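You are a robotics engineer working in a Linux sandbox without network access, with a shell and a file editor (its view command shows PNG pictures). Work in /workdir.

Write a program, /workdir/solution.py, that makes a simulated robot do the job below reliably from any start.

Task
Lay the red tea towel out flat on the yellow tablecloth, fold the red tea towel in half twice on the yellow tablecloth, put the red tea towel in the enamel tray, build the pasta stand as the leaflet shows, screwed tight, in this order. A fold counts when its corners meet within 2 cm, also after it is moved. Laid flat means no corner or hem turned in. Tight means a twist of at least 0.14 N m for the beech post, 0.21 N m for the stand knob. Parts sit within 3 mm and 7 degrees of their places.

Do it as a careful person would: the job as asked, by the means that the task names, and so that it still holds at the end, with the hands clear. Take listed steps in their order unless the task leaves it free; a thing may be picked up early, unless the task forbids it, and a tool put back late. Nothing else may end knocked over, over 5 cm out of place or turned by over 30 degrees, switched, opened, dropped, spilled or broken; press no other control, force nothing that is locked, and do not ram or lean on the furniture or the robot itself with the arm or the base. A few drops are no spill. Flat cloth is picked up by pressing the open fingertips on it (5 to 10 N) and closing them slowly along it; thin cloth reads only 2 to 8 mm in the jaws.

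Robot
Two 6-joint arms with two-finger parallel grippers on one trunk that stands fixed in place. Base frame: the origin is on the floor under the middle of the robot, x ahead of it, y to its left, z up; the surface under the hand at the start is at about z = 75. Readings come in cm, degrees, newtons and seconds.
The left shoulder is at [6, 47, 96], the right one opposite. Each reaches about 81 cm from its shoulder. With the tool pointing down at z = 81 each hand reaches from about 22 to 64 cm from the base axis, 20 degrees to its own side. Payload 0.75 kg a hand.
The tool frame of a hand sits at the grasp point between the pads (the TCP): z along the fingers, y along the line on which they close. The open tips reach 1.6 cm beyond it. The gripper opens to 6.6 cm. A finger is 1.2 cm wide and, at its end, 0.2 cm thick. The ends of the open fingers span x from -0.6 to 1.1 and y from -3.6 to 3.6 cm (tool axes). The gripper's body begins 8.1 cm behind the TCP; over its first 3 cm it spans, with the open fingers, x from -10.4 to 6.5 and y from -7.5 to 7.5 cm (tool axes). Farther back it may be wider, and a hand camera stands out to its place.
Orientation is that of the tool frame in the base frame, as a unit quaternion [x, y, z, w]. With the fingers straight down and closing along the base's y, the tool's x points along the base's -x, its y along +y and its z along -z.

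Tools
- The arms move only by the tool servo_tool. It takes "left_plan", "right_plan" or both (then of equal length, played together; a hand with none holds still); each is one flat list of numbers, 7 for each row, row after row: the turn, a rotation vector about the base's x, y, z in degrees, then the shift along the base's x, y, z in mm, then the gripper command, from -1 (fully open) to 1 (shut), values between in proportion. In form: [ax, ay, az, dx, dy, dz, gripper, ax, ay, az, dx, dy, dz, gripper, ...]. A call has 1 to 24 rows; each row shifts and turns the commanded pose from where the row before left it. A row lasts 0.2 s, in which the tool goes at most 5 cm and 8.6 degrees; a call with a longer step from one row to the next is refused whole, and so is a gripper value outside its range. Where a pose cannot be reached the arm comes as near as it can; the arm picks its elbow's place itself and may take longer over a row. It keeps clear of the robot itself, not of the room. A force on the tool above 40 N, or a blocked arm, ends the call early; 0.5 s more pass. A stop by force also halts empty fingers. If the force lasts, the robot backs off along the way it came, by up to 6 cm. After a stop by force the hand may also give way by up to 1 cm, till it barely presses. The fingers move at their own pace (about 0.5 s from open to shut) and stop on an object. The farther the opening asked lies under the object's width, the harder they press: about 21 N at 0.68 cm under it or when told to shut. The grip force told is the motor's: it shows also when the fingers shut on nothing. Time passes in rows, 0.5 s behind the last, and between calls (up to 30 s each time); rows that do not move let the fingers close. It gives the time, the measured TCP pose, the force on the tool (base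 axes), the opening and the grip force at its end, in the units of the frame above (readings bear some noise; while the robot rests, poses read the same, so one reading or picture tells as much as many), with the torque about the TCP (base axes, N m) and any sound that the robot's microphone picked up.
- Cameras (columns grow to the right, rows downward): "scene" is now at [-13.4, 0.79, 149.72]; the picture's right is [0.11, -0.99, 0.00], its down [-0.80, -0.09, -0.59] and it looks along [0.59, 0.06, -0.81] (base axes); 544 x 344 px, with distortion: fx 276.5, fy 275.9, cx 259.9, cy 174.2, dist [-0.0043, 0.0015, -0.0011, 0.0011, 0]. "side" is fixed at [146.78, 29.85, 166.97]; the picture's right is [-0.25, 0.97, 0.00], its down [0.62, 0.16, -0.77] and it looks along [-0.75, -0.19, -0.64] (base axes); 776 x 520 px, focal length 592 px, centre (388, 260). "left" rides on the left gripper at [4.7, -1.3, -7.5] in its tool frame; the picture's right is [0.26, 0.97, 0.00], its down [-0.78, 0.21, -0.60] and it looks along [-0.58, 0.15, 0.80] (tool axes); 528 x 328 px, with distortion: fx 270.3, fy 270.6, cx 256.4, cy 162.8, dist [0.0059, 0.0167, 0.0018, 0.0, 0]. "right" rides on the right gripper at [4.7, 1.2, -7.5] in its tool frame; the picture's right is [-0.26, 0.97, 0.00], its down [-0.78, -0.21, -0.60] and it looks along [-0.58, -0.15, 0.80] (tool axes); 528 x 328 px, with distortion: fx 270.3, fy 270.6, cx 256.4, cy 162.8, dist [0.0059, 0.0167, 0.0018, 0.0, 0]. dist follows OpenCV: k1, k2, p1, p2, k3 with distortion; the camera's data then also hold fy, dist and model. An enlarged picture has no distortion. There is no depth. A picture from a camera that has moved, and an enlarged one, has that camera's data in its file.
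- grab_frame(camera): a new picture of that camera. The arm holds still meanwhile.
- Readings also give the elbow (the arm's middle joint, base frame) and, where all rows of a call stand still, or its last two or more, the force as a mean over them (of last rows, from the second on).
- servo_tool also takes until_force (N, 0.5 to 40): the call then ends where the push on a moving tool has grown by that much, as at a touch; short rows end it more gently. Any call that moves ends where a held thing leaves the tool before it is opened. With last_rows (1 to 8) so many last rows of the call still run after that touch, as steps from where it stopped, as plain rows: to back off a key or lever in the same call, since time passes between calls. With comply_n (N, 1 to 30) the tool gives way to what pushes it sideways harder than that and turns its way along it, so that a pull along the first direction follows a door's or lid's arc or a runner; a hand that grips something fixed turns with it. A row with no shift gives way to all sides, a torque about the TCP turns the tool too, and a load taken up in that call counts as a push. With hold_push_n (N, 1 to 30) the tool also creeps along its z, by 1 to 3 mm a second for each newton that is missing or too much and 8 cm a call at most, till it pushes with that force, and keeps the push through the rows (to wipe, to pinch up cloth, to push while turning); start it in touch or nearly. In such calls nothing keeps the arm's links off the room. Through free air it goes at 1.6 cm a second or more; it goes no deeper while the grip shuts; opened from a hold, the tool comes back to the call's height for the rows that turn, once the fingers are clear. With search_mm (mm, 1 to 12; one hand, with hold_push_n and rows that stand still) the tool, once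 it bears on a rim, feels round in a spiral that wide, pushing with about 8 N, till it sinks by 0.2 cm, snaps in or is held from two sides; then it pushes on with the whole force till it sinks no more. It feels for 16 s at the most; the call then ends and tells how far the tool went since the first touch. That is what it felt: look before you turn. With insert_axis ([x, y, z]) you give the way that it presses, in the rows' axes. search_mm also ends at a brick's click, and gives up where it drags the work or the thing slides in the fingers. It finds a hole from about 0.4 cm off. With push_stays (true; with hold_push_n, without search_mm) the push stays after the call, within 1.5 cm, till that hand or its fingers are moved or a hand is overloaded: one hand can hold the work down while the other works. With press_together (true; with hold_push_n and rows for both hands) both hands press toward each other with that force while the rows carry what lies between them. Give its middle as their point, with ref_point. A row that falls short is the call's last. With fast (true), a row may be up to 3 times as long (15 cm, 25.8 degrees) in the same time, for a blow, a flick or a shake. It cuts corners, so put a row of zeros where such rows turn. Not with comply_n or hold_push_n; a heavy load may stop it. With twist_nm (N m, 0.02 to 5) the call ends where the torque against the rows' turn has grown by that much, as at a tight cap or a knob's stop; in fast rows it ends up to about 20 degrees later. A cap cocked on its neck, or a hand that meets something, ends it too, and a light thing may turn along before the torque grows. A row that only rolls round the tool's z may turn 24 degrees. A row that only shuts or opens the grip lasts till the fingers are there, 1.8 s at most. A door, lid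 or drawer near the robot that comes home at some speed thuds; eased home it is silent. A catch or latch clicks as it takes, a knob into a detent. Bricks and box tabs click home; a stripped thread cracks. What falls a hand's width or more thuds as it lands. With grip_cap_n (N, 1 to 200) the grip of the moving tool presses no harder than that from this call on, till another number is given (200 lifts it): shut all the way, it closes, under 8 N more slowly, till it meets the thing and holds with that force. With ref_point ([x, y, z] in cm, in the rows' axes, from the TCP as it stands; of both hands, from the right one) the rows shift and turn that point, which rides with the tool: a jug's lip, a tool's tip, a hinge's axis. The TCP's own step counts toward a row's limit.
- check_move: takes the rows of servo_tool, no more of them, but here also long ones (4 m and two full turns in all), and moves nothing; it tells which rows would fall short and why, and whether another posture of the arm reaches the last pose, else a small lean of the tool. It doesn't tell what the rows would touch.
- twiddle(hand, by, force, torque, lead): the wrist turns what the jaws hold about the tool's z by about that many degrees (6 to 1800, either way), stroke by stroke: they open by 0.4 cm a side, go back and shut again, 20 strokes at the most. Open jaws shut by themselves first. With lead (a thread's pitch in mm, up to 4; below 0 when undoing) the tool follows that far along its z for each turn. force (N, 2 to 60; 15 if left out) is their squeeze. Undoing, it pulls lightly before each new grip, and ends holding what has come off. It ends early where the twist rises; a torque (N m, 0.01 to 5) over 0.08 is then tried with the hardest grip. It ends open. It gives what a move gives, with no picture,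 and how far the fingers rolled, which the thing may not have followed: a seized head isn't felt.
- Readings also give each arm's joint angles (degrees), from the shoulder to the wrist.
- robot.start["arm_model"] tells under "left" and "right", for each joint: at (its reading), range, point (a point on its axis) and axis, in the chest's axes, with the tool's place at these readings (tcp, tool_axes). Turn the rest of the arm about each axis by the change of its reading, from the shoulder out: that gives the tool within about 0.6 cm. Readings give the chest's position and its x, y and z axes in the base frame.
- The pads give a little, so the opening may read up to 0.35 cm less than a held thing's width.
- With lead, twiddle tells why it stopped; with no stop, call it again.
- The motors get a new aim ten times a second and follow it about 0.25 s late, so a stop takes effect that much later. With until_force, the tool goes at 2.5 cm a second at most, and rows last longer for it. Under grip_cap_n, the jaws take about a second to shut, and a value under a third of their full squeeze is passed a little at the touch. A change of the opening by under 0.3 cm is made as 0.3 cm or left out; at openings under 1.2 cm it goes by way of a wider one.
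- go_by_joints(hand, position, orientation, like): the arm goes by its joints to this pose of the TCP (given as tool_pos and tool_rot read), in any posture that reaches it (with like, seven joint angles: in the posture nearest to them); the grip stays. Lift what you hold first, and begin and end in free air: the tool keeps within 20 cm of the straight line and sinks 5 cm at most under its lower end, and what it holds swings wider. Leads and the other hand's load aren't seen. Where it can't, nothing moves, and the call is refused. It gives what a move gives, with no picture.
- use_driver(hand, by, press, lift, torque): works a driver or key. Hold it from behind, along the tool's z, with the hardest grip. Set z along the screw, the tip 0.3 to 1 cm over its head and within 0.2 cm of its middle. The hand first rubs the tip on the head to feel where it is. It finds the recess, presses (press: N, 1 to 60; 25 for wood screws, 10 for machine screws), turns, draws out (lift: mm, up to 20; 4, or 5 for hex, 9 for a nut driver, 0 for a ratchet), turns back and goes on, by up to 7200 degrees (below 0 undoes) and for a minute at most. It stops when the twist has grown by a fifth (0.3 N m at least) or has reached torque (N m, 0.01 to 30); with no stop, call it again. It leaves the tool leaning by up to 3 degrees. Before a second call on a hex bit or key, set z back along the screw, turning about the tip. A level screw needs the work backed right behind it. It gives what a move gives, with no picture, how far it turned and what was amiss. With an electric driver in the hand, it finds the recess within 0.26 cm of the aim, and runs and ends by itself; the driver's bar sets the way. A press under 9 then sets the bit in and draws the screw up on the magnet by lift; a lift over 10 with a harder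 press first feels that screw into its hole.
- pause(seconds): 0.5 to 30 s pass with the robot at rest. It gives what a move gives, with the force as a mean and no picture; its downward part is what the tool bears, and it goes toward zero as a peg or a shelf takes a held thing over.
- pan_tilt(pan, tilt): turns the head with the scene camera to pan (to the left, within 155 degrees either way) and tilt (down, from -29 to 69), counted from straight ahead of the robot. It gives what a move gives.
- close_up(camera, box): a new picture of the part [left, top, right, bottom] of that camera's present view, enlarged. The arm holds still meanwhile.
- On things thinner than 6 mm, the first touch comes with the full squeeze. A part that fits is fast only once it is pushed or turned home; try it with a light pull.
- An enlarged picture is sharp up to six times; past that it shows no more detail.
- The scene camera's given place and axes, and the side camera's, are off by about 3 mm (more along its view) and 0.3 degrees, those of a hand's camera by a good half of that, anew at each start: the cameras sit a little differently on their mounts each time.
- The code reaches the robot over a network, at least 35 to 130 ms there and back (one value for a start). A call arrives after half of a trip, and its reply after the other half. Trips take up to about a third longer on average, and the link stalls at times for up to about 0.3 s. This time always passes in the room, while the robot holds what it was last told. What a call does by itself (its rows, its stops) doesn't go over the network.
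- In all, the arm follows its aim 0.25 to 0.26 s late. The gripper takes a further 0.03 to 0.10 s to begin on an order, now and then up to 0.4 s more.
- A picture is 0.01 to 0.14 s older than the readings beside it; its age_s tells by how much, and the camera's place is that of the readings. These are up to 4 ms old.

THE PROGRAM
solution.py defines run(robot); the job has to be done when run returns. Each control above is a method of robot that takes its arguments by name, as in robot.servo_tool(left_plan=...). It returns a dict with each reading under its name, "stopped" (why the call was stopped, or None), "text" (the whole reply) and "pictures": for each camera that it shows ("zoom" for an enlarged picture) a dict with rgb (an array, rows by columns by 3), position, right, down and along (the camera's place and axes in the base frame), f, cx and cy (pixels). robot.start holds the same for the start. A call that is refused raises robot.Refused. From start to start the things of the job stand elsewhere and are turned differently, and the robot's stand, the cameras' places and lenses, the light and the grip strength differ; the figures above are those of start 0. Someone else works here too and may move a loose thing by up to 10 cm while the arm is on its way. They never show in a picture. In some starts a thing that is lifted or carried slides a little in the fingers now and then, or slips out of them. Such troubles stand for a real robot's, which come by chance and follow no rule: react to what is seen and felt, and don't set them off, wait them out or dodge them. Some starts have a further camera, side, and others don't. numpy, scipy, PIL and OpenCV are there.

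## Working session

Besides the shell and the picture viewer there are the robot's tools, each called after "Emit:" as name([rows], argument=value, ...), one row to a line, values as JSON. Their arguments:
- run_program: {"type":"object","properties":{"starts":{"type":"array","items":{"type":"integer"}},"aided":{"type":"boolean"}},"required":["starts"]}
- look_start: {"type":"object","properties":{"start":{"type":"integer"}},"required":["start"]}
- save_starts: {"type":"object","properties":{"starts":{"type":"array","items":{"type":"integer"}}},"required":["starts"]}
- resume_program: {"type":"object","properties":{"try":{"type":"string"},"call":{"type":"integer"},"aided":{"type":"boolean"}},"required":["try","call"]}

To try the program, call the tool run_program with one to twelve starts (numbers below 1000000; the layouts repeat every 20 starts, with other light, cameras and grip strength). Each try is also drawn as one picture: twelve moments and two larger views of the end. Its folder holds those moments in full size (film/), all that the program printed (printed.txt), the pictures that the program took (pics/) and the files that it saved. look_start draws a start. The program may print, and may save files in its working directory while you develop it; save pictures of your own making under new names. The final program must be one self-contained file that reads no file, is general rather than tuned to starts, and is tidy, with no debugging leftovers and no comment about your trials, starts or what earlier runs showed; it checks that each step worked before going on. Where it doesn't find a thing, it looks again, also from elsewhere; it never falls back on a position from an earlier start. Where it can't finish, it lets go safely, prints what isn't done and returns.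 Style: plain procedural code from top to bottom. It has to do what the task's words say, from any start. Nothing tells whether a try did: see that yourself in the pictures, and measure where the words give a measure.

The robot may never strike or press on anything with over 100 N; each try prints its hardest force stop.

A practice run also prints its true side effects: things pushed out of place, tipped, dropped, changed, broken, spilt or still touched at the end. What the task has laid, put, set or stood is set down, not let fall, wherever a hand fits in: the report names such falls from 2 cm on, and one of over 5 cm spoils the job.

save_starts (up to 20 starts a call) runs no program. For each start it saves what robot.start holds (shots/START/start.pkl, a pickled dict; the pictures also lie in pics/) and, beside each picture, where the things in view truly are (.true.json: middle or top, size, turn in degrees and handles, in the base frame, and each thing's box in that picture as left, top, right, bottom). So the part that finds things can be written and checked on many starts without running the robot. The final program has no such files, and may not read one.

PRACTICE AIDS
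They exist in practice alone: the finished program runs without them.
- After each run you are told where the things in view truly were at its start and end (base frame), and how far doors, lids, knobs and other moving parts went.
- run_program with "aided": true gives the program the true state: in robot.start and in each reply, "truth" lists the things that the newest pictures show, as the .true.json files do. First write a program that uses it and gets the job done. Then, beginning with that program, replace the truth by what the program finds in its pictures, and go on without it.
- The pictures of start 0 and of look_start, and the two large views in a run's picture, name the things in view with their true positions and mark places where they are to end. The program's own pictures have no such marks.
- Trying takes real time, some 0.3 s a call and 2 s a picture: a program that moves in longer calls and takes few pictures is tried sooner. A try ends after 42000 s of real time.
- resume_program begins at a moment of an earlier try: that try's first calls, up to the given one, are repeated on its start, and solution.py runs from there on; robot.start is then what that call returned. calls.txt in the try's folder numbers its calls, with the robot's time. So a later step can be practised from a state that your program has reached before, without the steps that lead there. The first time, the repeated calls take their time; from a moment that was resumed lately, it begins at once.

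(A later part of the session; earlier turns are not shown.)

```bash
cd /workdir && sed -n 1,400p src/towel.py
```

```text
# ---------------------------------------------------------------- handling the towel

FINGERTIP = vec(0.35, 0, TIP)
INSET = 1.6  # how far from its ends an edge is held
BITE = {1: 4.7, 2: 4.0}
LEAD = {1: 0.0, 2: 0.4}
SPARE = {1: vec(0.75, 1.3), 2: vec(0.15, 0.15)}
ASKEW = -6
DIAGONAL = 36.5  # the angle between the towel's length and its diagonal
OVERHANG = 4.5  # how far the folded towel's corners stand out over the table's side when they are taken
SQUEEZE = 10  # N; a harder grip snags the cloth


def fingertips(hand, point, height, yaw, tilt=None):
    """The tool pose with the fingertips at that height over point, closing across yaw; the fingers lean only as far as the reach asks.

    With a tilt, the hand is tipped away from the robot by that, or by as much as keeps it clear of the robot.
    """
    point = at_height(point, TABLE + height)
    out = bearing(point - shoulder(hand))
    toward = out + wrap(yaw - out, 180) * (height < 1 or tilt is not None)
    least = 3 * max(height - 38, 0) - 3 * max(21 - apart(point, shoulder(hand)), 0) * (1 < height < 15 and tilt is None)
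    tipped = LEVEL if tilt is None else rot((0, np.clip(6 * (26.3 - point[0]), tilt, 32), 0))
    for lean in range(32 if hand == "right" and height < 1 else int(least), 84, 2):
        R = tipped @ rot(lean * heading(toward - 90)) @ tool(yaw)
        if norm(point - R @ (FINGERTIP + 20 * UP) - shoulder(hand)) < REACH - np.clip(1.7 - height / 12, 1, 1.5):
            break
    return point - R @ FINGERTIP, R


def tips(hand):
    p, R = pose(hand)
    return p + R @ FINGERTIP


def yaw_of(hand):
    return bearing(pose(hand)[1][:, 1]) - 90


def on_table(x, y):
    """A place on the tablecloth, counted from the table's edge and from the board with the stand's parts."""
    return vec(S["edge"] + x, S["board"] + y, TABLE)


def approach(goals, opening):
    """Brings the hands to a little above their poses, and makes sure that the towel still lies as last seen."""
    travel({hand: (p - 0.7 * at_height(R[:, 2], 0) + 4 * UP, R) for hand, (p, R) in goals.items()}, TABLE + 8, opening=opening)
    need(not vacated(S["towel"]), "the towel has been moved")


def descend(goals):
    """Lowers the fingertips to their poses 0.7 cm over the towel; leaning fingers slide forward as they press, and stay back by that."""
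    reach({hand: (p - 0.7 * at_height(R[:, 2], 0), R) for hand, (p, R) in goals.items()}, 0.4, 2.0)


def hover(goals):
    approach(goals, 0)
    descend(goals)


def bear(plans, push, **options):
    """Plays rows, {hand: rows}, while the fingertips keep up a push on the cloth."""
    stopped = call("servo_tool", **{hand + "_plan": rows for hand, rows in plans.items()}, hold_push_n=push, insert_axis=[0, 0, -1], **options)["stopped"]
    hs('bear')
    for hand in plans:
        pushed(hand, -UP)
    return not stopped


def press(slopes, push):
    """Presses the open fingertips on the cloth, and turns each hand till its closing line has its slope, {hand: degrees}."""
    for k in range(4):
        lines = {hand: pose(hand)[1][:, 1] for hand in slopes}
        turns = {hand: turn_onto(y, unit(at_height(y, 0)) + np.radians(slopes[hand]) * UP) for hand, y in lines.items()}
        if k and all(norm(rotvec(turns[hand])) < 0.4 and S["force"][hand][2] > 0.7 * push for hand in slopes):
            break
        bear({hand: row((ORIGIN, LEVEL), (ORIGIN, turn), S["grip"][hand], 8 / max(norm(rotvec(turn)), 8)) + still([S["grip"][hand]] * (2 if k else 4))
              for hand, turn in turns.items()}, push, push_stays=True)


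def close_along(drifts, push, gentle, lead):
    """Shuts the pressed fingers slowly, those of the gentle hands with less force; each hand goes along by its drift for each cm that they shut."""
    for _ in range(3):
        start = max(S["opening"][hand] for hand in drifts)
        openings = [start, *np.arange(start - 0.55, 1.2, -0.55), 0]
        plans = {hand: [row((ORIGIN, LEVEL), ((a - max(b, 0.6) + 2 * lead * (a == start)) * drift, LEVEL), max(b, 1.25 * (hand in gentle)))
                        for a, b in zip(openings, openings[1:])] for hand, drift in drifts.items()}
        if bear({hand: sum(rows, []) + [0.0] * 6 + rows[-1][6:] for hand, rows in plans.items()}, push):
            break
    if gentle:
        bear({hand: still([0] * 3) for hand in gentle}, 1.5, grip_cap_n=SQUEEZE)
    S["grip"].update(dict.fromkeys(drifts, 0))


def unjam(hands, most=0.45):
    """Cloth that stands crosswise keeps the jaws from gripping; it falls in line when they open a little and shut again."""
    for _ in range(2):
        jammed = [hand for hand in hands if S["opening"][hand] > most + angle(pose(hand)[1][:, 2], -UP) / 120]
        if jammed:
            bear({hand: still([2.2, 0]) for hand in jammed}, 5)


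def closing_along(way, point, hand):
    """The yaw at which a hand's jaws close along a way at that point."""
    return bearing(way) + (90 if angle(way, heading(bearing(point - shoulder(hand)) - 60)) < 130 else -90)


def cloth_at(m, point):
    """The map of the towel round point; against the white tray only its red checks tell."""
    return m["checks" if point[2] > TABLE else "towel"]


def edge_off(hand, point, inward):
    """How much farther inward than point the hand's own camera shows the towel's edge."""
    shown = places(np.argwhere(cloth_at(table_map(look(hand), point[2] + 0.2), point))) - point
    along = (shown @ inward)[(abs(shown @ np.cross(UP, inward)) < 0.8) & (abs(shown @ inward) < 2.5)]
    off = np.percentile(along, 3) - 0.15 if len(along) > 25 else 0.0
    log('edge off', hand, off, len(along))
    return off * (abs(off) < 1.6)


def gather(edges, layers=1, gentle=(), bite=5.4, lead=0.0, exact=False):
    """Takes the cloth by its edge, {hand: (point, the way inward)}: one finger pins it that far in, and the other sweeps the edge up to that."""
    goals, slopes, gap = {}, {}, min(OPEN - bite, 1.3)
    for hand, (point, inward) in edges.items():
        goals[hand] = fingertips(hand, point + (bite - gap) / 2 * inward, 0.7, closing_along(inward, point, max(edges)))
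        slopes[hand] = max(0.8 * layers - 0.3, 0) * np.sign(goals[hand][1][:, 1] @ inward)
    approach(goals, bite + gap)
    descend({hand: (p + (exact and edge_off(hand, *edges[hand])) * edges[hand][1], R) for hand, (p, R) in goals.items()})
    press(slopes, 7)
    hs("pressed"); peek(layers == 2)
    close_along({hand: inward / 2 for hand, (_, inward) in edges.items()}, 7, gentle, lead)
    need(min(S["opening"][hand] for hand in edges) > 0.15, "a hand did not get hold of the towel")


def rub(points, yaw, tilt=None):
    """Takes the pressed fingertips to their points, {hand: point}."""
    goals = {hand: fingertips(hand, point, 0.7, yaw, tilt) for hand, point in points.items()}
    follow(lines({hand: [(p + (tips(hand)[2] - TABLE - 0.7) * UP, R)] for hand, (p, R) in goals.items()}, 0.9),
           rest=0, hold_push_n=4, insert_axis=[0, 0, -1], push_stays=True)
    for hand in points:
        pushed(hand, -UP)


def stroke(path, turn=0.0):
    """The left hand presses its shut fingertips on the towel and slides it along the path, turning with it."""
    yaws = bearing(path[0] - shoulder("left")) + turn * np.linspace(-0.5, 0.5, len(path))
    hover({"left": fingertips("left", path[0], 0.7, yaws[0])})
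    bear({"left": still([0] * 5)}, 4, push_stays=True)
    for point, yaw in [*zip(path[1:], yaws[1:]), (path[-1], yaws[-1])]:
        if apart(point, tips("left")) > 0.7:
            rub({"left": point}, yaw)
            hs('stroked')
    rise(["left"], TABLE + 5, rest=0)


def let_go(*hands, width=5.0):
    S["grip"].update(dict.fromkeys(hands, width))
    call("servo_tool", **{hand + "_plan": still([width]) for hand in hands}, grip_cap_n=200)


def aside(*hands):
    """Takes hands just out of the scene camera's view of the towel."""
    spots = dict(left=(vec(25, 13, -3), tool(25)), right=(vec(20, 35, -3), tool(70)))
    goals = {hand: (shoulder(hand) + p, R) for hand, (p, R) in spots.items() if hand in hands and norm(shoulder(hand) + p - pose(hand)[0]) > 3}
    if goals:
        travel(goals, TABLE + 9, 4.7)


def let_down():
    """Sets down on the table what the hands may still hold of the towel, and takes them aside."""
    heights = {hand: tips(hand)[2] - TABLE for hand in HANDS if S["grip"][hand] == 0 and S["opening"][hand] > 0.08}
    if max(heights.values(), default=0) > 4.5:
        aside(*(hand for hand in HANDS if hand not in heights))
        by = (on_table(8, 11) - tips(max(heights))) * (max(heights.values()) > 12)
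        carry({hand: [fingertips(hand, tips(hand) + by, h, yaw_of(hand)) for h in (height, 3)] for hand, height in heights.items()}, 3)
    if heights:
        let_go(*heights)
    aside(*HANDS)


def see_table():
    return look("scene", box_corners((20, 68), (4, 62), (TABLE,)))


def vacated(outline):
    """Whether bare tablecloth now shows within the outline of a thing."""
    bare = table_map(see_table(), outline[0, 2])["bare"]
    within = cv2.erode(filled(cells(outline), bare).astype(np.uint8), disc(0.6))
    log('vacated', within[bare].sum() * CELL ** 2)
    return within[bare].sum() * CELL ** 2 > 12


def towel_in(pic):
    """The towel's outline and middle, its corners counter-clockwise from the near right one, and the most that is missing of their tips."""
    m = table_map(pic)
    outline = S["towel"] = places(largest(m["towel"]))
    need(len(outline) > 100, "the towel is not to be seen")
    corners = places(four_corners(cells(outline)))
    corners, cut = sharp_corners(outline, np.roll(corners, -np.argmin(corners[:, 0] + corners[:, 1]), 0))
    tw('seen', corners)
    return dict(map=m, outline=outline, corners=corners, cut=cut)


def see_towel():
    let_down()
    return towel_in(see_table())


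def see_tray():
    let_down()
    tray = tray_in(see_table())
    if not tray:
        park()
        tray = tray_in(look("scene", box_corners((20, 75), (25, 76), (TABLE,))))
    log('tray', tray)
    need(tray, "the tray is not to be seen")
    return tray


def area_in(outline):
    return cv2.contourArea(outline[:, :2].astype(np.float32))


def same_place(tray, other, within):
    return apart(tray[0], other[0]) < within and abs(wrap(tray[1] - other[1], 180)) < 5 * within


def move_tray(goal):
    """Slides the tray by its wall to the goal, turning it where it is farthest from the board, and notes where it first stood."""
    tray = see_tray()
    if not same_place(tray, goal, 2):
        middle, yaw = min(tray, goal, key=lambda at: at[0][1])
        clear = vec(middle[0], 0.3 * middle[1] + 0.7 * max(tray[0][1], goal[0][1]), TABLE), yaw
        steps = zip(*([*np.linspace(a, b, 5), *np.linspace(b, c, 5)[1:]] for a, b, c in zip(tray, clear, goal)))
        (p, R), *path = [(at_height(middle + heading(yaw + 90) * TRAY[1] / 2, TABLE + RIM + 0.3), tool(yaw)) for middle, yaw in steps]
        travel({"left": (p + 4 * UP, R)}, TABLE + 10, opening=3.4)
        need(not vacated(rectangle(tray[0] + RIM * UP, tray[1], TRAY)), "the tray has been moved")
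        reach({"left": (p, R)}, step=1.5)
        S.setdefault("home", tray)
        grip("left", 0)
        carry({"left": path}, 1.2)
        let_go("left", width=3)
        need(same_place(see_tray(), goal, 2), "the tray did not come along")


def both(steps, step=2.5, exact=False, tilt=None, **options):
    """Both hands carry the towel; each step gives the places of the right and the left fingertips."""
    paths = {hand: [fingertips(hand, pair[k], pair[k][2] - TABLE, bearing(pair[1] - pair[0]) + S["twist"][hand], tilt) for pair in steps]
             for k, hand in enumerate(("right", "left"))}
    need(carry(paths, step, **options), "the towel slipped from a hand")
    for _ in range(2 * exact):
        hs('  exact?')
        paths = {hand: path[-1:] for hand, path in paths.items() if norm(pose(hand)[0] - path[-1][0]) > 0.4}
        need(not paths or carry(paths, 1.0), "the towel slipped from a hand")


def both_tips():
    return np.array([tips("right"), tips("left")])


def raised(pair, x, height):
    """Two places on the table, moved ahead by x and lifted to height; either may differ between the two."""
    return np.c_[pair[:, 0] + x, pair[:, 1], np.zeros(2) + TABLE + height]


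def take_edge(towel, inset):
    """Both hands gather the near edge and lift it; the left end may be rolled in, and is taken that far from its side."""
    corners = towel["corners"]
    v = unit(corners[3] - corners[0])
    u = np.cross(v, UP)
    ahead, beside = (towel["outline"] - corners[0]) @ u, (towel["outline"] - corners[0]) @ v
    right = corners[0] + (INSET + beside[(abs(ahead - 5.4) < 1) & (beside < 4)].max(initial=0)) * v
    gather(dict(right=(right, u), left=(corners[3] - inset * v, u)), 1, HANDS)
    unjam(HANDS)
    hs('pinched')
    S["twist"] = {hand: wrap(yaw_of(hand) - bearing(tips("left") - tips("right"))) for hand in HANDS}
    held, back = both_tips(), min(both_tips()[:, 0].min() - S["edge"] - 0.5, 7)
    both([raised(held, -0.5, 1.5)], 1.2, rest=0)
    both([raised(held, -back / 2, 4.5), raised(held, -back, 6)], 1.2, True)


def level_pair(x, y, span):
    return np.array([on_table(x, y), on_table(x, y + span)])


def spread(most):
    """Moves the left hand away from the right one till both feel the pull of the edge between them; returns the span at which it is just taut."""
    way, felt, pull = unit(at_height(tips("left") - tips("right"), 0)), [], np.zeros(2)
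    while apart(tips("left"), tips("right")) < most and (pull < (2, 1.2)).any():
        need(not shift("left", 1.0 * way)["stopped"] and min(S["opening"].values()) > 0.08, "the towel slipped from a hand")
        felt.append(vec(S["force"]["right"] @ way, -S["force"]["left"] @ way))
        pull = felt[-1] - np.median(felt[:-1] or felt, 0)
        hs('spread')
    return apart(tips("left"), tips("right")) - max(pull.min(), 0) / 8 + 0.1


# ---------------------------------------------------------------- laying flat and folding

FLING = ((10, 0.8, 37.5), (20, 1.6, 37.5), (25, 2, 37.2), (25, 2, 34.5), (22, 2, 27), (18, 2, 20), (13, 2, 14), (9, 2, 9), (5, 1.5, 5.5), (1.5, 1.5, 4), (-2, 1.5, 3.8))
TURN = ((27.4, 28), (33.5, 25.3), (37.3, 21), (37.5, 16))


def is_flat(towel):
    short = np.tile(TOWEL, 2) - sides_of(towel["corners"])
    log('flat?', short, towel["cut"], area_in(towel["outline"]) / np.prod(TOWEL))
    return towel["cut"] < 1.2 and short.max() < 2.2 and area_in(towel["outline"]) > 0.9 * np.prod(TOWEL)


def lies_along(towel):
    """Whether the towel lies at about its full length, with a short edge toward the robot."""
    corners = towel["corners"]
    return (sides_of(corners) > (29.5, 0, 25, 11)).all() and abs(bearing(corners[1] - corners[0])) < 45


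def tip_of(towel, way):
    """The point of the towel that lies farthest that way, and the way inward from it."""
    outline = towel["outline"]
    tip = outline[np.argmax(outline @ way)]
    return tip, unit(outline[abs(np.linalg.norm(outline - tip, axis=1) - 5) < 1].mean(0) - tip)


def draw_out(by):
    """Lifts the towel by what the left hand holds and lays it down trailing, that far off its usual place; returns the tip that hung lowest."""
    held, yaw, start = tips("left"), yaw_of("left"), on_table(-1, 1) + by
    up = [(held, 3, yaw), (0.8 * held + 0.2 * start, 25, yaw), (0.4 * held + 0.6 * start, 46, 90), (start, 46, 90)]
    for way in (up, [(start + run * heading(24), 46 - 0.9 * run, 100) for run in (23, 47)]):
        need(carry({"left": [fingertips("left", *at) for at in way]}, rest=4), "the towel slipped from the hand")
    hs('rope'); tw('rope')
    return tip_of(towel_in(see_table()), heading(205))


def take_diagonal(towel):
    """Gets two opposite corners out of a heap, beginning with its top layer: what hangs lowest is a corner, and from a corner the opposite one."""
    (tip, inward), by, goal = tip_of(towel, heading(145)), ORIGIN, on_table(4, 2.5)
    gather(dict(left=(tip + 4 * inward, inward)), 0, HANDS, 3.2)
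    for k in range(6):
        tip, inward = draw_out(by)
        log('ROPE', apart(tip, tips("left")), tip - goal)
        if apart(tip, tips("left")) < 35 + 4 * (S["opening"]["left"] > 0.45):
            gather(dict(left=tip_of(see_towel(), heading(205 + 25 * (-1) ** k))), 1, HANDS, 3.6)
            by = ORIGIN
        elif apart(tip, goal) > 3:
            by = by + goal - tip
        else:
            return gather(dict(right=(tip, heading(np.clip(bearing(inward), -10, 12)))), 1, HANDS)
    raise Failed("no corner of the towel came free")


def take_corners(towel):
    """Draws the towel up over the table's edge by its diagonal, which lays out its other corners, and takes the one next to the right hand's."""
    take_diagonal(towel)
    hs('pinched')
    S["twist"] = dict.fromkeys(HANDS, 0)
    ways = dict(right=((tips("right"), 4), (on_table(6, 4), 26), (on_table(4.5, 2.5), 31)), left=((on_table(41, 14), 8), (on_table(36, 20), 26), (on_table(24, 34), 31)))
    need(carry({hand: [fingertips(hand, *at, 95) for at in way] for hand, way in ways.items()}), "the towel slipped from a hand")
    both([raised(level_pair(4.5, 2.5, 39), 0, 31)], rest=5)
    sv('diag')
    both([raised(level_pair(4.5, 2.5, span), x, height) for span, x, height in ((39, -6.5, 31), (39, -6.5, 21), (39, 0, 13), (39, 9, 9), (33, 17, 6))], 1.8)
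    let_go("left")
    aside("left")
    gather(dict(left=tip_of(towel_in(see_table()), heading(215))), 1, HANDS, 3.6)
    hs('pinched')
    need(carry({"left": [fingertips("left", tips("left") + vec(4, 3, 0), 8, 100)]}), "the towel slipped from the hand")


def fling_out():
    """Hangs the towel by the edge that the hands hold and swings it out onto the tablecloth, so that this edge falls over the table's."""
    pair = level_pair(3.7, 3, min(apart(*both_tips()) - 0.5, 19))
    both([raised(pair, 8, 14), raised(pair, 8, 28), raised(pair, 0, 37.5)], 3.5)
    pair[1] = pair[0] + vec(-1, spread(TOWEL[1] - 3.5), 0)
    both([raised(pair, 0, 37.5)], 1.5)
    call("pause", seconds=1.0)
    hs('hang'); tw('hang', None, 0)
    both([raised(pair + vec(0, y, 0), x, height) for x, y, height in FLING], 14.5, fast=True)
    let_go(*HANDS)
    attempt(draw_up, TOWEL[0])


def draw_on(corners, by):
    """Draws the towel away from the robot by the middle of its far edge."""
    start = corners[1:3].mean(0) - 1.5 * np.cross(unit(corners[2] - corners[1]), UP)
    stroke([start, start + np.clip(by, 2, 12) * heading(0)])


def draw_up(length):
    """Draws the towel's near edge up over the table's edge, which turns out hems and corners."""
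    corners = see_towel()["corners"]
    draw_on(corners, S["edge"] + 2.5 + length * unit(corners[2] - corners[1])[1] - corners[1:3, 0].min())


def inside_corner(corners, k):
    return corners[k] + 2 * (unit(corners[k - 1] - corners[k]) + unit(corners[k - 3] - corners[k]))


def bring_near():
    """Slides the towel till both hands can take its near edge, and returns what is seen of it then."""
    goal = on_table(3.2, 2.6)
```

```bash
cd /workdir && sed -n 400,780p src/towel.py
```

```text
    goal = on_table(3.2, 2.6)
    for _ in range(5):
        towel = see_towel()
        corners = towel["corners"]
        if corners[::3, 0].min() < goal[0] - 1.9:
            draw_on(corners, goal[0] + 1 - corners[::3, 0].min())
        elif apart(corners[0], shoulder("right")) > apart(goal, shoulder("right")) + 1.5 or corners[0, 1] < goal[1] - 1.6:
            leading = 3 * (bearing(goal - corners[0]) % 360 < 150)
            stroke(inside_corner(corners, leading) + np.array([ORIGIN, goal - corners[0]]), -np.clip(bearing(corners[1] - corners[0]), -35, 35))
        else:
            return towel
    raise Failed("the towel is not where both hands reach it")


def lay_flat():
    """Shakes the towel out by its near edge; if that is not free, or four such shakes have not helped, by two corners."""
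    towel = see_towel()
    if not (lies_along(towel) and is_flat(towel)):
        S["shakes"] = (S.get("shakes", 0) + 1) % 5 * lies_along(towel)
        if S["shakes"]:
            take_edge(bring_near(), 4.2 if S["shakes"] == 3 else 2.2)
        else:
            take_corners(towel)
        fling_out()
        towel = see_towel()
        need(lies_along(towel) and is_flat(towel), "the towel does not lie flat")
    S["shakes"], S["stripes"] = 0, {fold: stripes_along(towel, fold) for fold in (1, 2)}
    checkpoint('flat')


def slide(corners, goal, turn):
    """Strokes the towel till its far right corner is at goal; the fingers press where that also turns it by about that much."""
    middle, best = corners.mean(0), (np.inf, None)
    inner = np.array([inside_corner(corners, k) for k in range(4)])
    for start in np.linspace(np.linspace(inner[0], inner[1], 17), np.linspace(inner[3], inner[2], 17), 25).reshape(-1, 3):
        end, arm = goal + rot(turn * UP) @ (start - corners[1]), start - middle
        off = np.radians(wrap(bearing(end - start) - bearing(arm)))
        turned = off - 2 * np.arctan(np.tan(off / 2) * np.exp(-norm(end - start) * norm(arm) / (norm(arm) ** 2 + (0.29 * apart(*corners[::2])) ** 2)))
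        ahead = ((corners - start) @ unit(end - start)).max()
        cost = abs(np.degrees(turned) - turn) + 0.7 * max(ahead - 12, 0) + 0.05 * ahead + max(apart(start, shoulder("left")) - 55, 0)
        if end[0] > S["edge"] + 2.2 and cost < best[0]:
            best = cost, [start, end]
    log("slide", turn, best[0], *np.ravel(best[1] or [])[[0, 1, 3, 4]])
    need(best[1], "the towel cannot be slid into place")
    stroke(best[1], np.clip(turn, -35, 35))


def push_out(length):
    """Slides the towel out over the table's edge, a little askew, till the right hand reaches its far edge; returns what is seen of it then."""
    for k in range(8):
        towel = see_towel()
        corners = towel["corners"]
        yaw = bearing(corners[2] - corners[1]) - 90
        centre = shoulder("right") + 2.3 * heading(yaw) + 11 * heading(yaw + 90)
        goal = on_table(0, 0.9)
        goal[0] = min(centre[0] + np.sqrt(max((REACH - 2.3) ** 2 - (goal[1] - centre[1]) ** 2, 0)), S["edge"] + 0.7 * length)
        lying = (goal[0] - S["edge"] + (corners[2, 0] - corners[1, 0]) / 2) / heading(yaw)[0]
        log('out', yaw, goal, lying / length, apart(corners[1], centre))
        if abs(yaw + 3) > 9 or corners[1, 0] > goal[0] + (17 if lying > (0.465 - 0.008 * k) * length else 5):
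            slide(corners, on_table(np.clip(corners[1, 0] - S["edge"] - 11, 0.78 * length, length + 2), 0.9), ASKEW - yaw)
        elif corners[1, 0] > goal[0] + 5:
            slide(corners, goal - vec(0.3, 0.3, 0), np.clip(ASKEW - yaw, -4, 0))
        elif apart(corners[1], centre) > REACH - 1.3 or corners[1, 1] < S["board"] - 0.7:
            stroke(inside_corner(corners, 1) + np.outer((0, apart(goal, corners[1]) + 0.5), unit(goal - corners[1])))
        else:
            return towel
    raise Failed("the towel is not where both hands reach it")


def sides_at(towel, back):
    """Where the towel's right and left side are, that far from its far edge."""
    corners, outline = towel["corners"], towel["outline"]
    v = unit(corners[2] - corners[1])
    across = outline[abs((outline - corners[1]) @ np.cross(UP, v) - back) < 1]
    right = (across - corners[1:3].mean(0)) @ v < 0
    need(right.any() and not right.all(), "the towel's sides are not to be seen")
    return np.array([across[right].mean(0), across[~right].mean(0)])


def take_far_edge(towel, length, layers):
    """Both hands gather the far edge at its ends and draw the near end up onto the table by it; returns the span between them."""
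    corners = towel["corners"]
    v = unit(corners[2] - corners[1])
    inward = np.cross(UP, v)
    pair = corners[1] + np.outer((sides_at(towel, 3) - corners[1]) @ v + vec(INSET, -2 * INSET), v)
    pair = np.array([edge_at(towel["outline"], point, inward) - 0.1 * inward for point in pair])
    log('planned', pair[:, :2].ravel())
    gather(dict(right=(pair[0], inward), left=(pair[1], inward)), layers, bite=BITE[layers], lead=LEAD[layers], exact=True)
    hs('shut'); peek(layers == 2)
    if layers == 1:
        unjam(HANDS)
    else:
        unjam(["left"], 0.95)
        follow(lines({hand: [(pose(hand)[0] + 0.5 * UP, pose(hand)[1])] for hand in HANDS}, 0.13))
        hs('bear'); peek(True)
    hs('pinched'); tw('pinched'); log('lean', angle(pose('right')[1][:, 2], -UP))
    S["twist"] = dict.fromkeys(HANDS, 0)
    span = min(apart(*pair), (tips("left") - tips("right")) @ v + 0.3)
    pair = level_pair(0, INSET + 1.2, span)
    both([raised(both_tips(), 0.5, 1.5), raised(both_tips(), 2, 5), raised(pair, 0.85 * length - 1.8, 0.2 * length + 5.4)], 1.2, True)
    both([raised(pair, length / 2 + 6, 0.32 * length)], 1.2)
    S['span'] = span; checkpoint('drawn%d' % layers)
    return span


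def near_corners():
    """The corners of the end that trails from the hands."""
    outline = towel_in(see_table())["outline"]
    return np.array([outline[outline @ way < (outline @ way).min() + 0.15].mean(0) - 0.2 * way for way in (heading(40), heading(-45))])


def lower_half(pair):
    """How far the towel's near edge and its crease lie ahead of two places, or None."""
    m, v = table_map(see_table()), unit(pair[1] - pair[0])
    u, beside = np.cross(v, UP), np.arange(-2, apart(*pair) + 3, 0.3)
    found = []
    for ahead, beyond in ((np.arange(4, -7, -0.1), ~m["towel"]), (np.arange(8, 25, 0.1), m["bare"])):
        grid = cells(pair[0] + beside[:, None, None] * v + ahead[:, None] * u)[..., ::-1]
        towel, beyond = (sample(mask.astype(np.float32), grid) > 0.5 for mask in (m["towel"], beyond))
        rows, steps = np.nonzero(towel[:, :-18] & towel[:, 10:-8] & ~towel[:, 11:-7] & beyond[:, 14:-4] & beyond[:, 18:])
        if len(rows) < 12:
            return None
        line = least_squares(lambda c: np.polyval(c, beside[rows]) - ahead[steps + 10], (0, 0), loss="soft_l1", f_scale=0.2).x
        found.append(np.polyval(line, (0, apart(*pair))))
    return found


def swing_over(span, length, aside_by, tilt, spare):
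    """Carries the edge that the hands hold over the end that trails from them, anew with a wider or narrower swing till the crease is at half the length."""
    near = near_corners()
    hs('drawn'); tw('drawn'); errs('drawn'); log('near', near[:, :2].ravel(), 'span', span)
    v = unit(near[1] - near[0])
    pair, u = near[1] - np.outer(2 * INSET + aside_by + vec(span, 0), v), np.cross(v, UP)
    radii, drawn, excess = length / 2 - 6.1 + 0.4 * spare, both_tips(), np.zeros(2)
    for _ in range(5):
        if excess.min() < -0.6:
            both([drawn], 1.2)
        arc = [(length / 2 - radii * heading(a)[0], np.maximum((radii - 0.8) * heading(a)[1], 1.6)) for a in (85, 62, 40, 20, 0)]
        both([raised(pair + np.outer(along, u), 0, height) for along, height in arc], 1.2, True, tilt)
        edge, crease = lower_half(pair) or (np.zeros(2), length / 2 - spare)
        pair = pair + np.outer(edge, u)
        excess = crease + spare - edge - length / 2
        log('SWING', radii, 'edge', edge, 'excess', excess, 'along', (both_tips() - pair) @ u)
        excess = (excess + excess.mean()) / 2
        if (abs(excess) < (0.55, 0.4)).all():
            break
        radii = np.clip(length / 2 - (both_tips() - pair) @ u + 1.05 * excess, length / 2 - 7.5, length / 2 - 2)
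    hs('low'); tw('low')
    let_go(*HANDS, width=3.2)


def turn_out_hem(back):
    """The edge that was held lies rolled up; it unrolls when both hands slide the folded towel out over the table's edge and back."""
    for _ in range(4):
        towel = see_towel()
        errs('released'); checkpoint('released')
        corners, sides = towel["corners"], sides_at(towel, 3.5)
        pair = sides + np.outer((2.3, -0.13 * apart(*sides)), unit(sides[1] - sides[0]))
        if apart(pair[0], shoulder("right")) < REACH + 10.8:
            break
        stroke(inside_corner(corners, 0) + np.array([ORIGIN, on_table(0.8, 1.2) - corners[0]]))
    hover({hand: fingertips(hand, point, 0.7, 90) for hand, point in zip(("right", "left"), pair)})
    bear({hand: still([0] * 5) for hand in HANDS}, 4, push_stays=True)
    errs('pressed')
    for x in (1.3, back):
        rub(dict(zip(("right", "left"), level_pair(x, 3.8, apart(*pair) + 0.7))), 90, 0)
        hs('slid'); tw('slid')
    rise(HANDS, TABLE + 5, rest=0)


def measured(*size, within=2.5):
    """The corners of the towel, which has to have that length and width; it is drawn up first if it hangs over the table's edge."""
    corners = see_towel()["corners"]
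    if corners[::3, 0].min() < S["edge"] + 0.3 and sides_of(corners)[::2].min() < size[0] - 2:
        draw_up(size[0])
        corners = see_towel()["corners"]
    log('sides', sides_of(corners)); errs('now')
    need(abs(sides_of(corners) - np.tile(size, 2)).max() < within, "the towel does not lie evenly")
    return corners


def fold_once():
    """Lays the towel's far half over its near one."""
    length, width = TOWEL
    measured(length, width)
    swing_over(take_far_edge(push_out(length), length, 1) - 0.4, length, 0.5, -20, SPARE[1])
    attempt(turn_out_hem, 14.5)


def fold_again():
    """Folds the doubled towel in half; the outer layer has the longer way round the crease."""
    length, width = TOWEL[1], TOWEL[0] / 2
    measured(length, width, within=3)
    swing_over(take_far_edge(push_out(length), length, 2), length, 0.2, 9, SPARE[2])
    attempt(turn_out_hem, 16.5)


def turn_round():
    """Drags the once folded towel round by the left end of its crease, till its right side faces the robot."""
    corners = measured(TOWEL[0] / 2, TOWEL[1], within=4.5)
    stroke([inside_corner(corners, 2), *(on_table(*at) for at in TURN)], -60)


def pat(corner, inward):
    """Wipes open and presses down a corner that a grip has left curled up."""
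    yaw, top = bearing(corner - shoulder("left")), corner[2] - TABLE
    travel({"left": fingertips("left", corner + 4.5 * inward, top + 3, yaw, 0)}, TABLE + 8, opening=0, rest=0)
    for way in (((4.5, 0.7), (2.5, 0.3)), ((2.3, 1.0), (1.4, 0.3))):
        carry({"left": [fingertips("left", corner + at * inward, top + height, yaw, 0) for at, height in way]}, 1.0, 0)
        bear({"left": still([0] * 3)}, 3)
        hs('pat')
    rise(["left"], TABLE + 5, rest=0)
    errs('PATTED')


def from_above(point, yaw):
    """A picture of the left hand's camera from straight over point, looking on toward yaw."""
    R = tool(yaw, -22)
    travel({"left": (drawn_in("left", point + 30 * UP - R @ S["mount"]["left"]["eye"], R, 2), R)}, TABLE + 8, opening=OPEN, rest=3)
    return look("left")


def see_layers(corner, inward, beside, fold):
    """Looks at a corner of the folded towel; returns the corner, how far the top layer ends short of it, and how much more than half the length lies under that."""
    half, yaw = TOWEL[fold - 1] / 2, closing_along(inward, corner, "left")
    m = table_map(from_above(corner + 2 * beside + (half - 5) * inward - 7 * heading(yaw), yaw), corner[2] + 0.3)
    outline = places(largest(cloth_at(m, corner)), corner[2])
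    edge = edge_at(outline, edge_at(outline, corner + 3.5 * inward, beside) + 3 * beside, inward)
    over = apart(edge, edge_at(outline, edge, -inward)) - half
    least = max(over - 0.5, -0.6)
    short = (np.angle(stripes_at(m, edge, inward, 4.2) / S["stripes"][fold]) / (2 * np.pi) * STRIPE - least) % STRIPE + least
    return edge - 3 * beside, short, over


def jog(edge, way, short):
    """One finger pins what shows beyond the top layer at that point of the edge, and the other draws the top layer up to it."""
    inset, wide, slope = max(0.25, short - 1.6), 5.0, 5
    by = min(short - inset + 0.7, 2.3)
    R = rot(slope * np.cross(way, UP)) @ tool(closing_along(way, edge, "left"))
    p = edge + (inset + wide / 2 + 0.15) * way - R @ FINGERTIP
    travel({"left": (p - 1.5 * way + 4.5 * UP, R)}, TABLE + 8, opening=wide)
    p = p + edge_off("left", edge, way) * way
    for height in (2.5, 0.6):
        reach({"left": (p + height * UP, R)}, 0.3, 1.5)
    hs('down')
    press({"left": slope * np.sign(R[:, 1] @ way)}, 6)
    hs('pressed'); peek(True)
    S["grip"]["left"] = wide - by
    bear({"left": sum((row((ORIGIN, LEVEL), (-by / 8 * way, LEVEL), wide - by * k / 4) for k in range(1, 5)), [])}, 6)
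    peek(True)
    shift("left", 2.5 * UP + 0.6 * way, rest=0)


def even_up(k, crease, fold, floor=0.0):
    """Makes the layers meet at the towel's corner k, which lies across that fold from the corner crease; tells whether they do."""
    corners = see_towel()["corners"] + floor * UP
    beside = unit(corners[crease - 2] - corners[k])
    inward = np.cross(beside, UP) * np.sign(np.cross(beside, UP) @ (corners[crease] - corners[k]))
    corner, short, over = see_layers(corners[k], inward, beside, fold)
    for _ in range(4):
        if short > 0.85 and not floor:
            jog(corner + 4 * beside, unit(inward - 0.4 * (fold - 1) * beside), short)
            errs('JOGGED')
        pat(corner + 0.4 * inward + 0.4 * fold * UP, unit(inward + beside))
        corner, short, over = see_layers(corner, inward, beside, fold)
        if short < 1 or floor:
            break
    return short < 1.3 + 2 * floor + S["leeway"] and over < 0.7 + S["leeway"] / 2


def see_packet():
    """The corners of the twice folded towel."""
    towel = see_towel()
    size = np.sort(cv2.minAreaRect(towel["outline"][:, :2].astype(np.float32))[1])
    log('packet', size); errs('now')
    need(abs(size - np.sort(TOWEL) / 2 - 0.5).max() < 3, "the towel is not folded evenly")
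    return towel["corners"]


def slide_to_side():
    """Slides the folded towel to the table's left side till its four corners stand out over it; returns where to take them, and how it is turned."""
    for _ in range(5):
        pic = from_above(on_table(-2, 48.5) + 6 * UP, 20)
        m = table_map(pic, TABLE)
        side = S.setdefault("side", step_in(m, m["tints"][1], 1, (on_table(3, 55), (S["edge"] + 18, AREA[1][1] - 1, TABLE))))
        corners = towel_in(pic)["corners"] if m["towel"].sum() * CELL ** 2 > 200 else see_packet()
        corners = np.roll(corners, 1 - np.argmin(corners @ heading(102)), 0)
        yaw = bearing(corners[3] - corners[0] + corners[2] - corners[1])
        tip = corners[0] + (TOWEL[0] / 2 - 0.2) * unit(corners[3] - corners[0])
        start, end = tip - (OVERHANG + 1.4) * heading(yaw + DIAGONAL), vec(S["edge"] + 8.5, side - 1.2, TABLE)
        log('overhang', side, 'tip', tip, 'yaw', yaw, end - start)
        if abs(tip[1] - side - OVERHANG) < 1.0 and abs(start[0] - end[0]) < 3:
            return vec(tip[0] + 2.4, side + 0.7, TABLE - 0.8), yaw
        back = max(start[1] - end[1], 0) * heading(90)
        stroke(np.linspace(start, end + 0.3 * unit(end - start), 3) - back, np.clip(68 - yaw, -apart(start, end), apart(start, end)))
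    raise Failed("the towel's corners do not stand out over the table's side")


def take_stack(point):
    """The left hand takes the four corners by their faces, one finger under them, and lifts the towel till it hangs from them."""
    for yaw in range(20, 70, 2):
        R = rot(-75 * heading(yaw)) @ tool(yaw)
        if posture("left", point + vec(0, 1.2, -1.2) - R @ FINGERTIP, R) is not None:
            break
    rolled, before = R @ rot(-14 * UP), vec(-6, 1.5, 0)
    travel({"left": (point + before - rolled @ FINGERTIP, rolled)}, TABLE + 16, opening=OPEN)
    log('yaw', yaw); hs('before'); peek(True); tw('before')
    reach({"left": (point - rolled @ FINGERTIP, rolled)}, 0.3, 1.2)
    hs('round'); peek(True); tw('round')
    grip("left", 0, grip_cap_n=SQUEEZE)
    if grip("left", 0) < 0.15:
        let_go("left", width=OPEN)
        shift("left", before)
        raise Failed("the hand did not get hold of the towel's corners")
    hs('clamped'); peek(True); errs('CLAMPED')
    path = [(point + vec(0, -back, up), rot(dip * heading(10)) @ R) for back, up, dip in ((0, 3, 10), (2, 9, 48), (7, 25, 48))]
    need(carry({"left": [(p - R @ FINGERTIP, R) for p, R in path]}, 1.5), "the towel slipped from the hand")
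    hs('hangs'); errs('HANGS'); tw('hangs')


def lay_in_tray():
    """Lifts the folded towel by its corners and lays it down trailing along the tray's diagonal."""
    tray = see_tray()
    point, turned = slide_to_side()
    take_stack(point)
    middle, yaw = tray_in(see_table()) or tray
    log('tray', middle, yaw)
    held, R, back = tips("left"), pose("left")[1], -heading(yaw + DIAGONAL)
    start, end = at_height(middle + 13.5 * back, held[2]), middle - 7.2 * back + (0.8 + angle(R[:, 2], -UP) / 20) * UP
    R = rot(min(yaw - turned - 2, 42) * UP) @ R
    for way in ([start], [at_height(start, TABLE + 21.5), (start + end) / 2 - 1.5 * UP], [end]):
        need(carry({"left": [(p - R @ FINGERTIP, R) for p in way]}, 1.2, rest=3), "the towel slipped from the hand")
        hs('carried'); errs('CARRIED'); tw('carried')
    let_go("left", width=2.4)
    shift("left", -5 * R[:, 2], step=1.0)
    sz('in', middle, 13); errs('IN'); tw('in')


def in_tray():
    middle, yaw = see_tray()
    outline = places(largest(table_map(see_table(), TABLE + 1)["checks"]))
    log('in tray', abs((outline - middle) @ rot(yaw * UP)).max(0))
    return len(outline) and (abs((outline - middle) @ rot(yaw * UP))[:, :2] < vec(*TRAY) / 2 + 1.8).all()


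def fold_and_stow():
    """Slides the tray aside to make room for the towel's steps, and back after them."""
    S["leeway"] = S.get("leeway", -0.1) + 0.1
    attempt(move_tray, (on_table(31.5, TOWEL[1] + 10.5 + TRAY[0] / 2), 90))
    attempt(lay_flat, tries=10)
    attempt(fold_once)
    checkpoint('fold1')
    attempt(turn_round)
    checkpoint('turned')
    need(attempt(even_up, 3, 0, 1) and attempt(even_up, 2, 1, 1), "the corners do not meet after the first fold")
    checkpoint('even1')
    attempt(fold_again)
    checkpoint('fold2')
    see_packet()
    need(attempt(even_up, 3, 2, 2), "the corners do not meet after the second fold")
    checkpoint('even2')
    attempt(lay_in_tray)
    checkpoint('in')
    need(in_tray(), "the towel is not in the tray")
    attempt(move_tray, S["home"])
    need(attempt(even_up, 2, 1, 2, 0.4) and in_tray(), "the corners do not meet in the tray")


def tidy_towel():
    let_down()
    S["edge"], S["board"] = free_area(table_map(see_table(), TABLE))
    log('edge', S["edge"], S["board"])
    try:
        attempt(fold_and_stow, tries=6)
    finally:
        if "home" in S:
            attempt(move_tray, S["home"])
    checkpoint('towel'); errs('END')
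```

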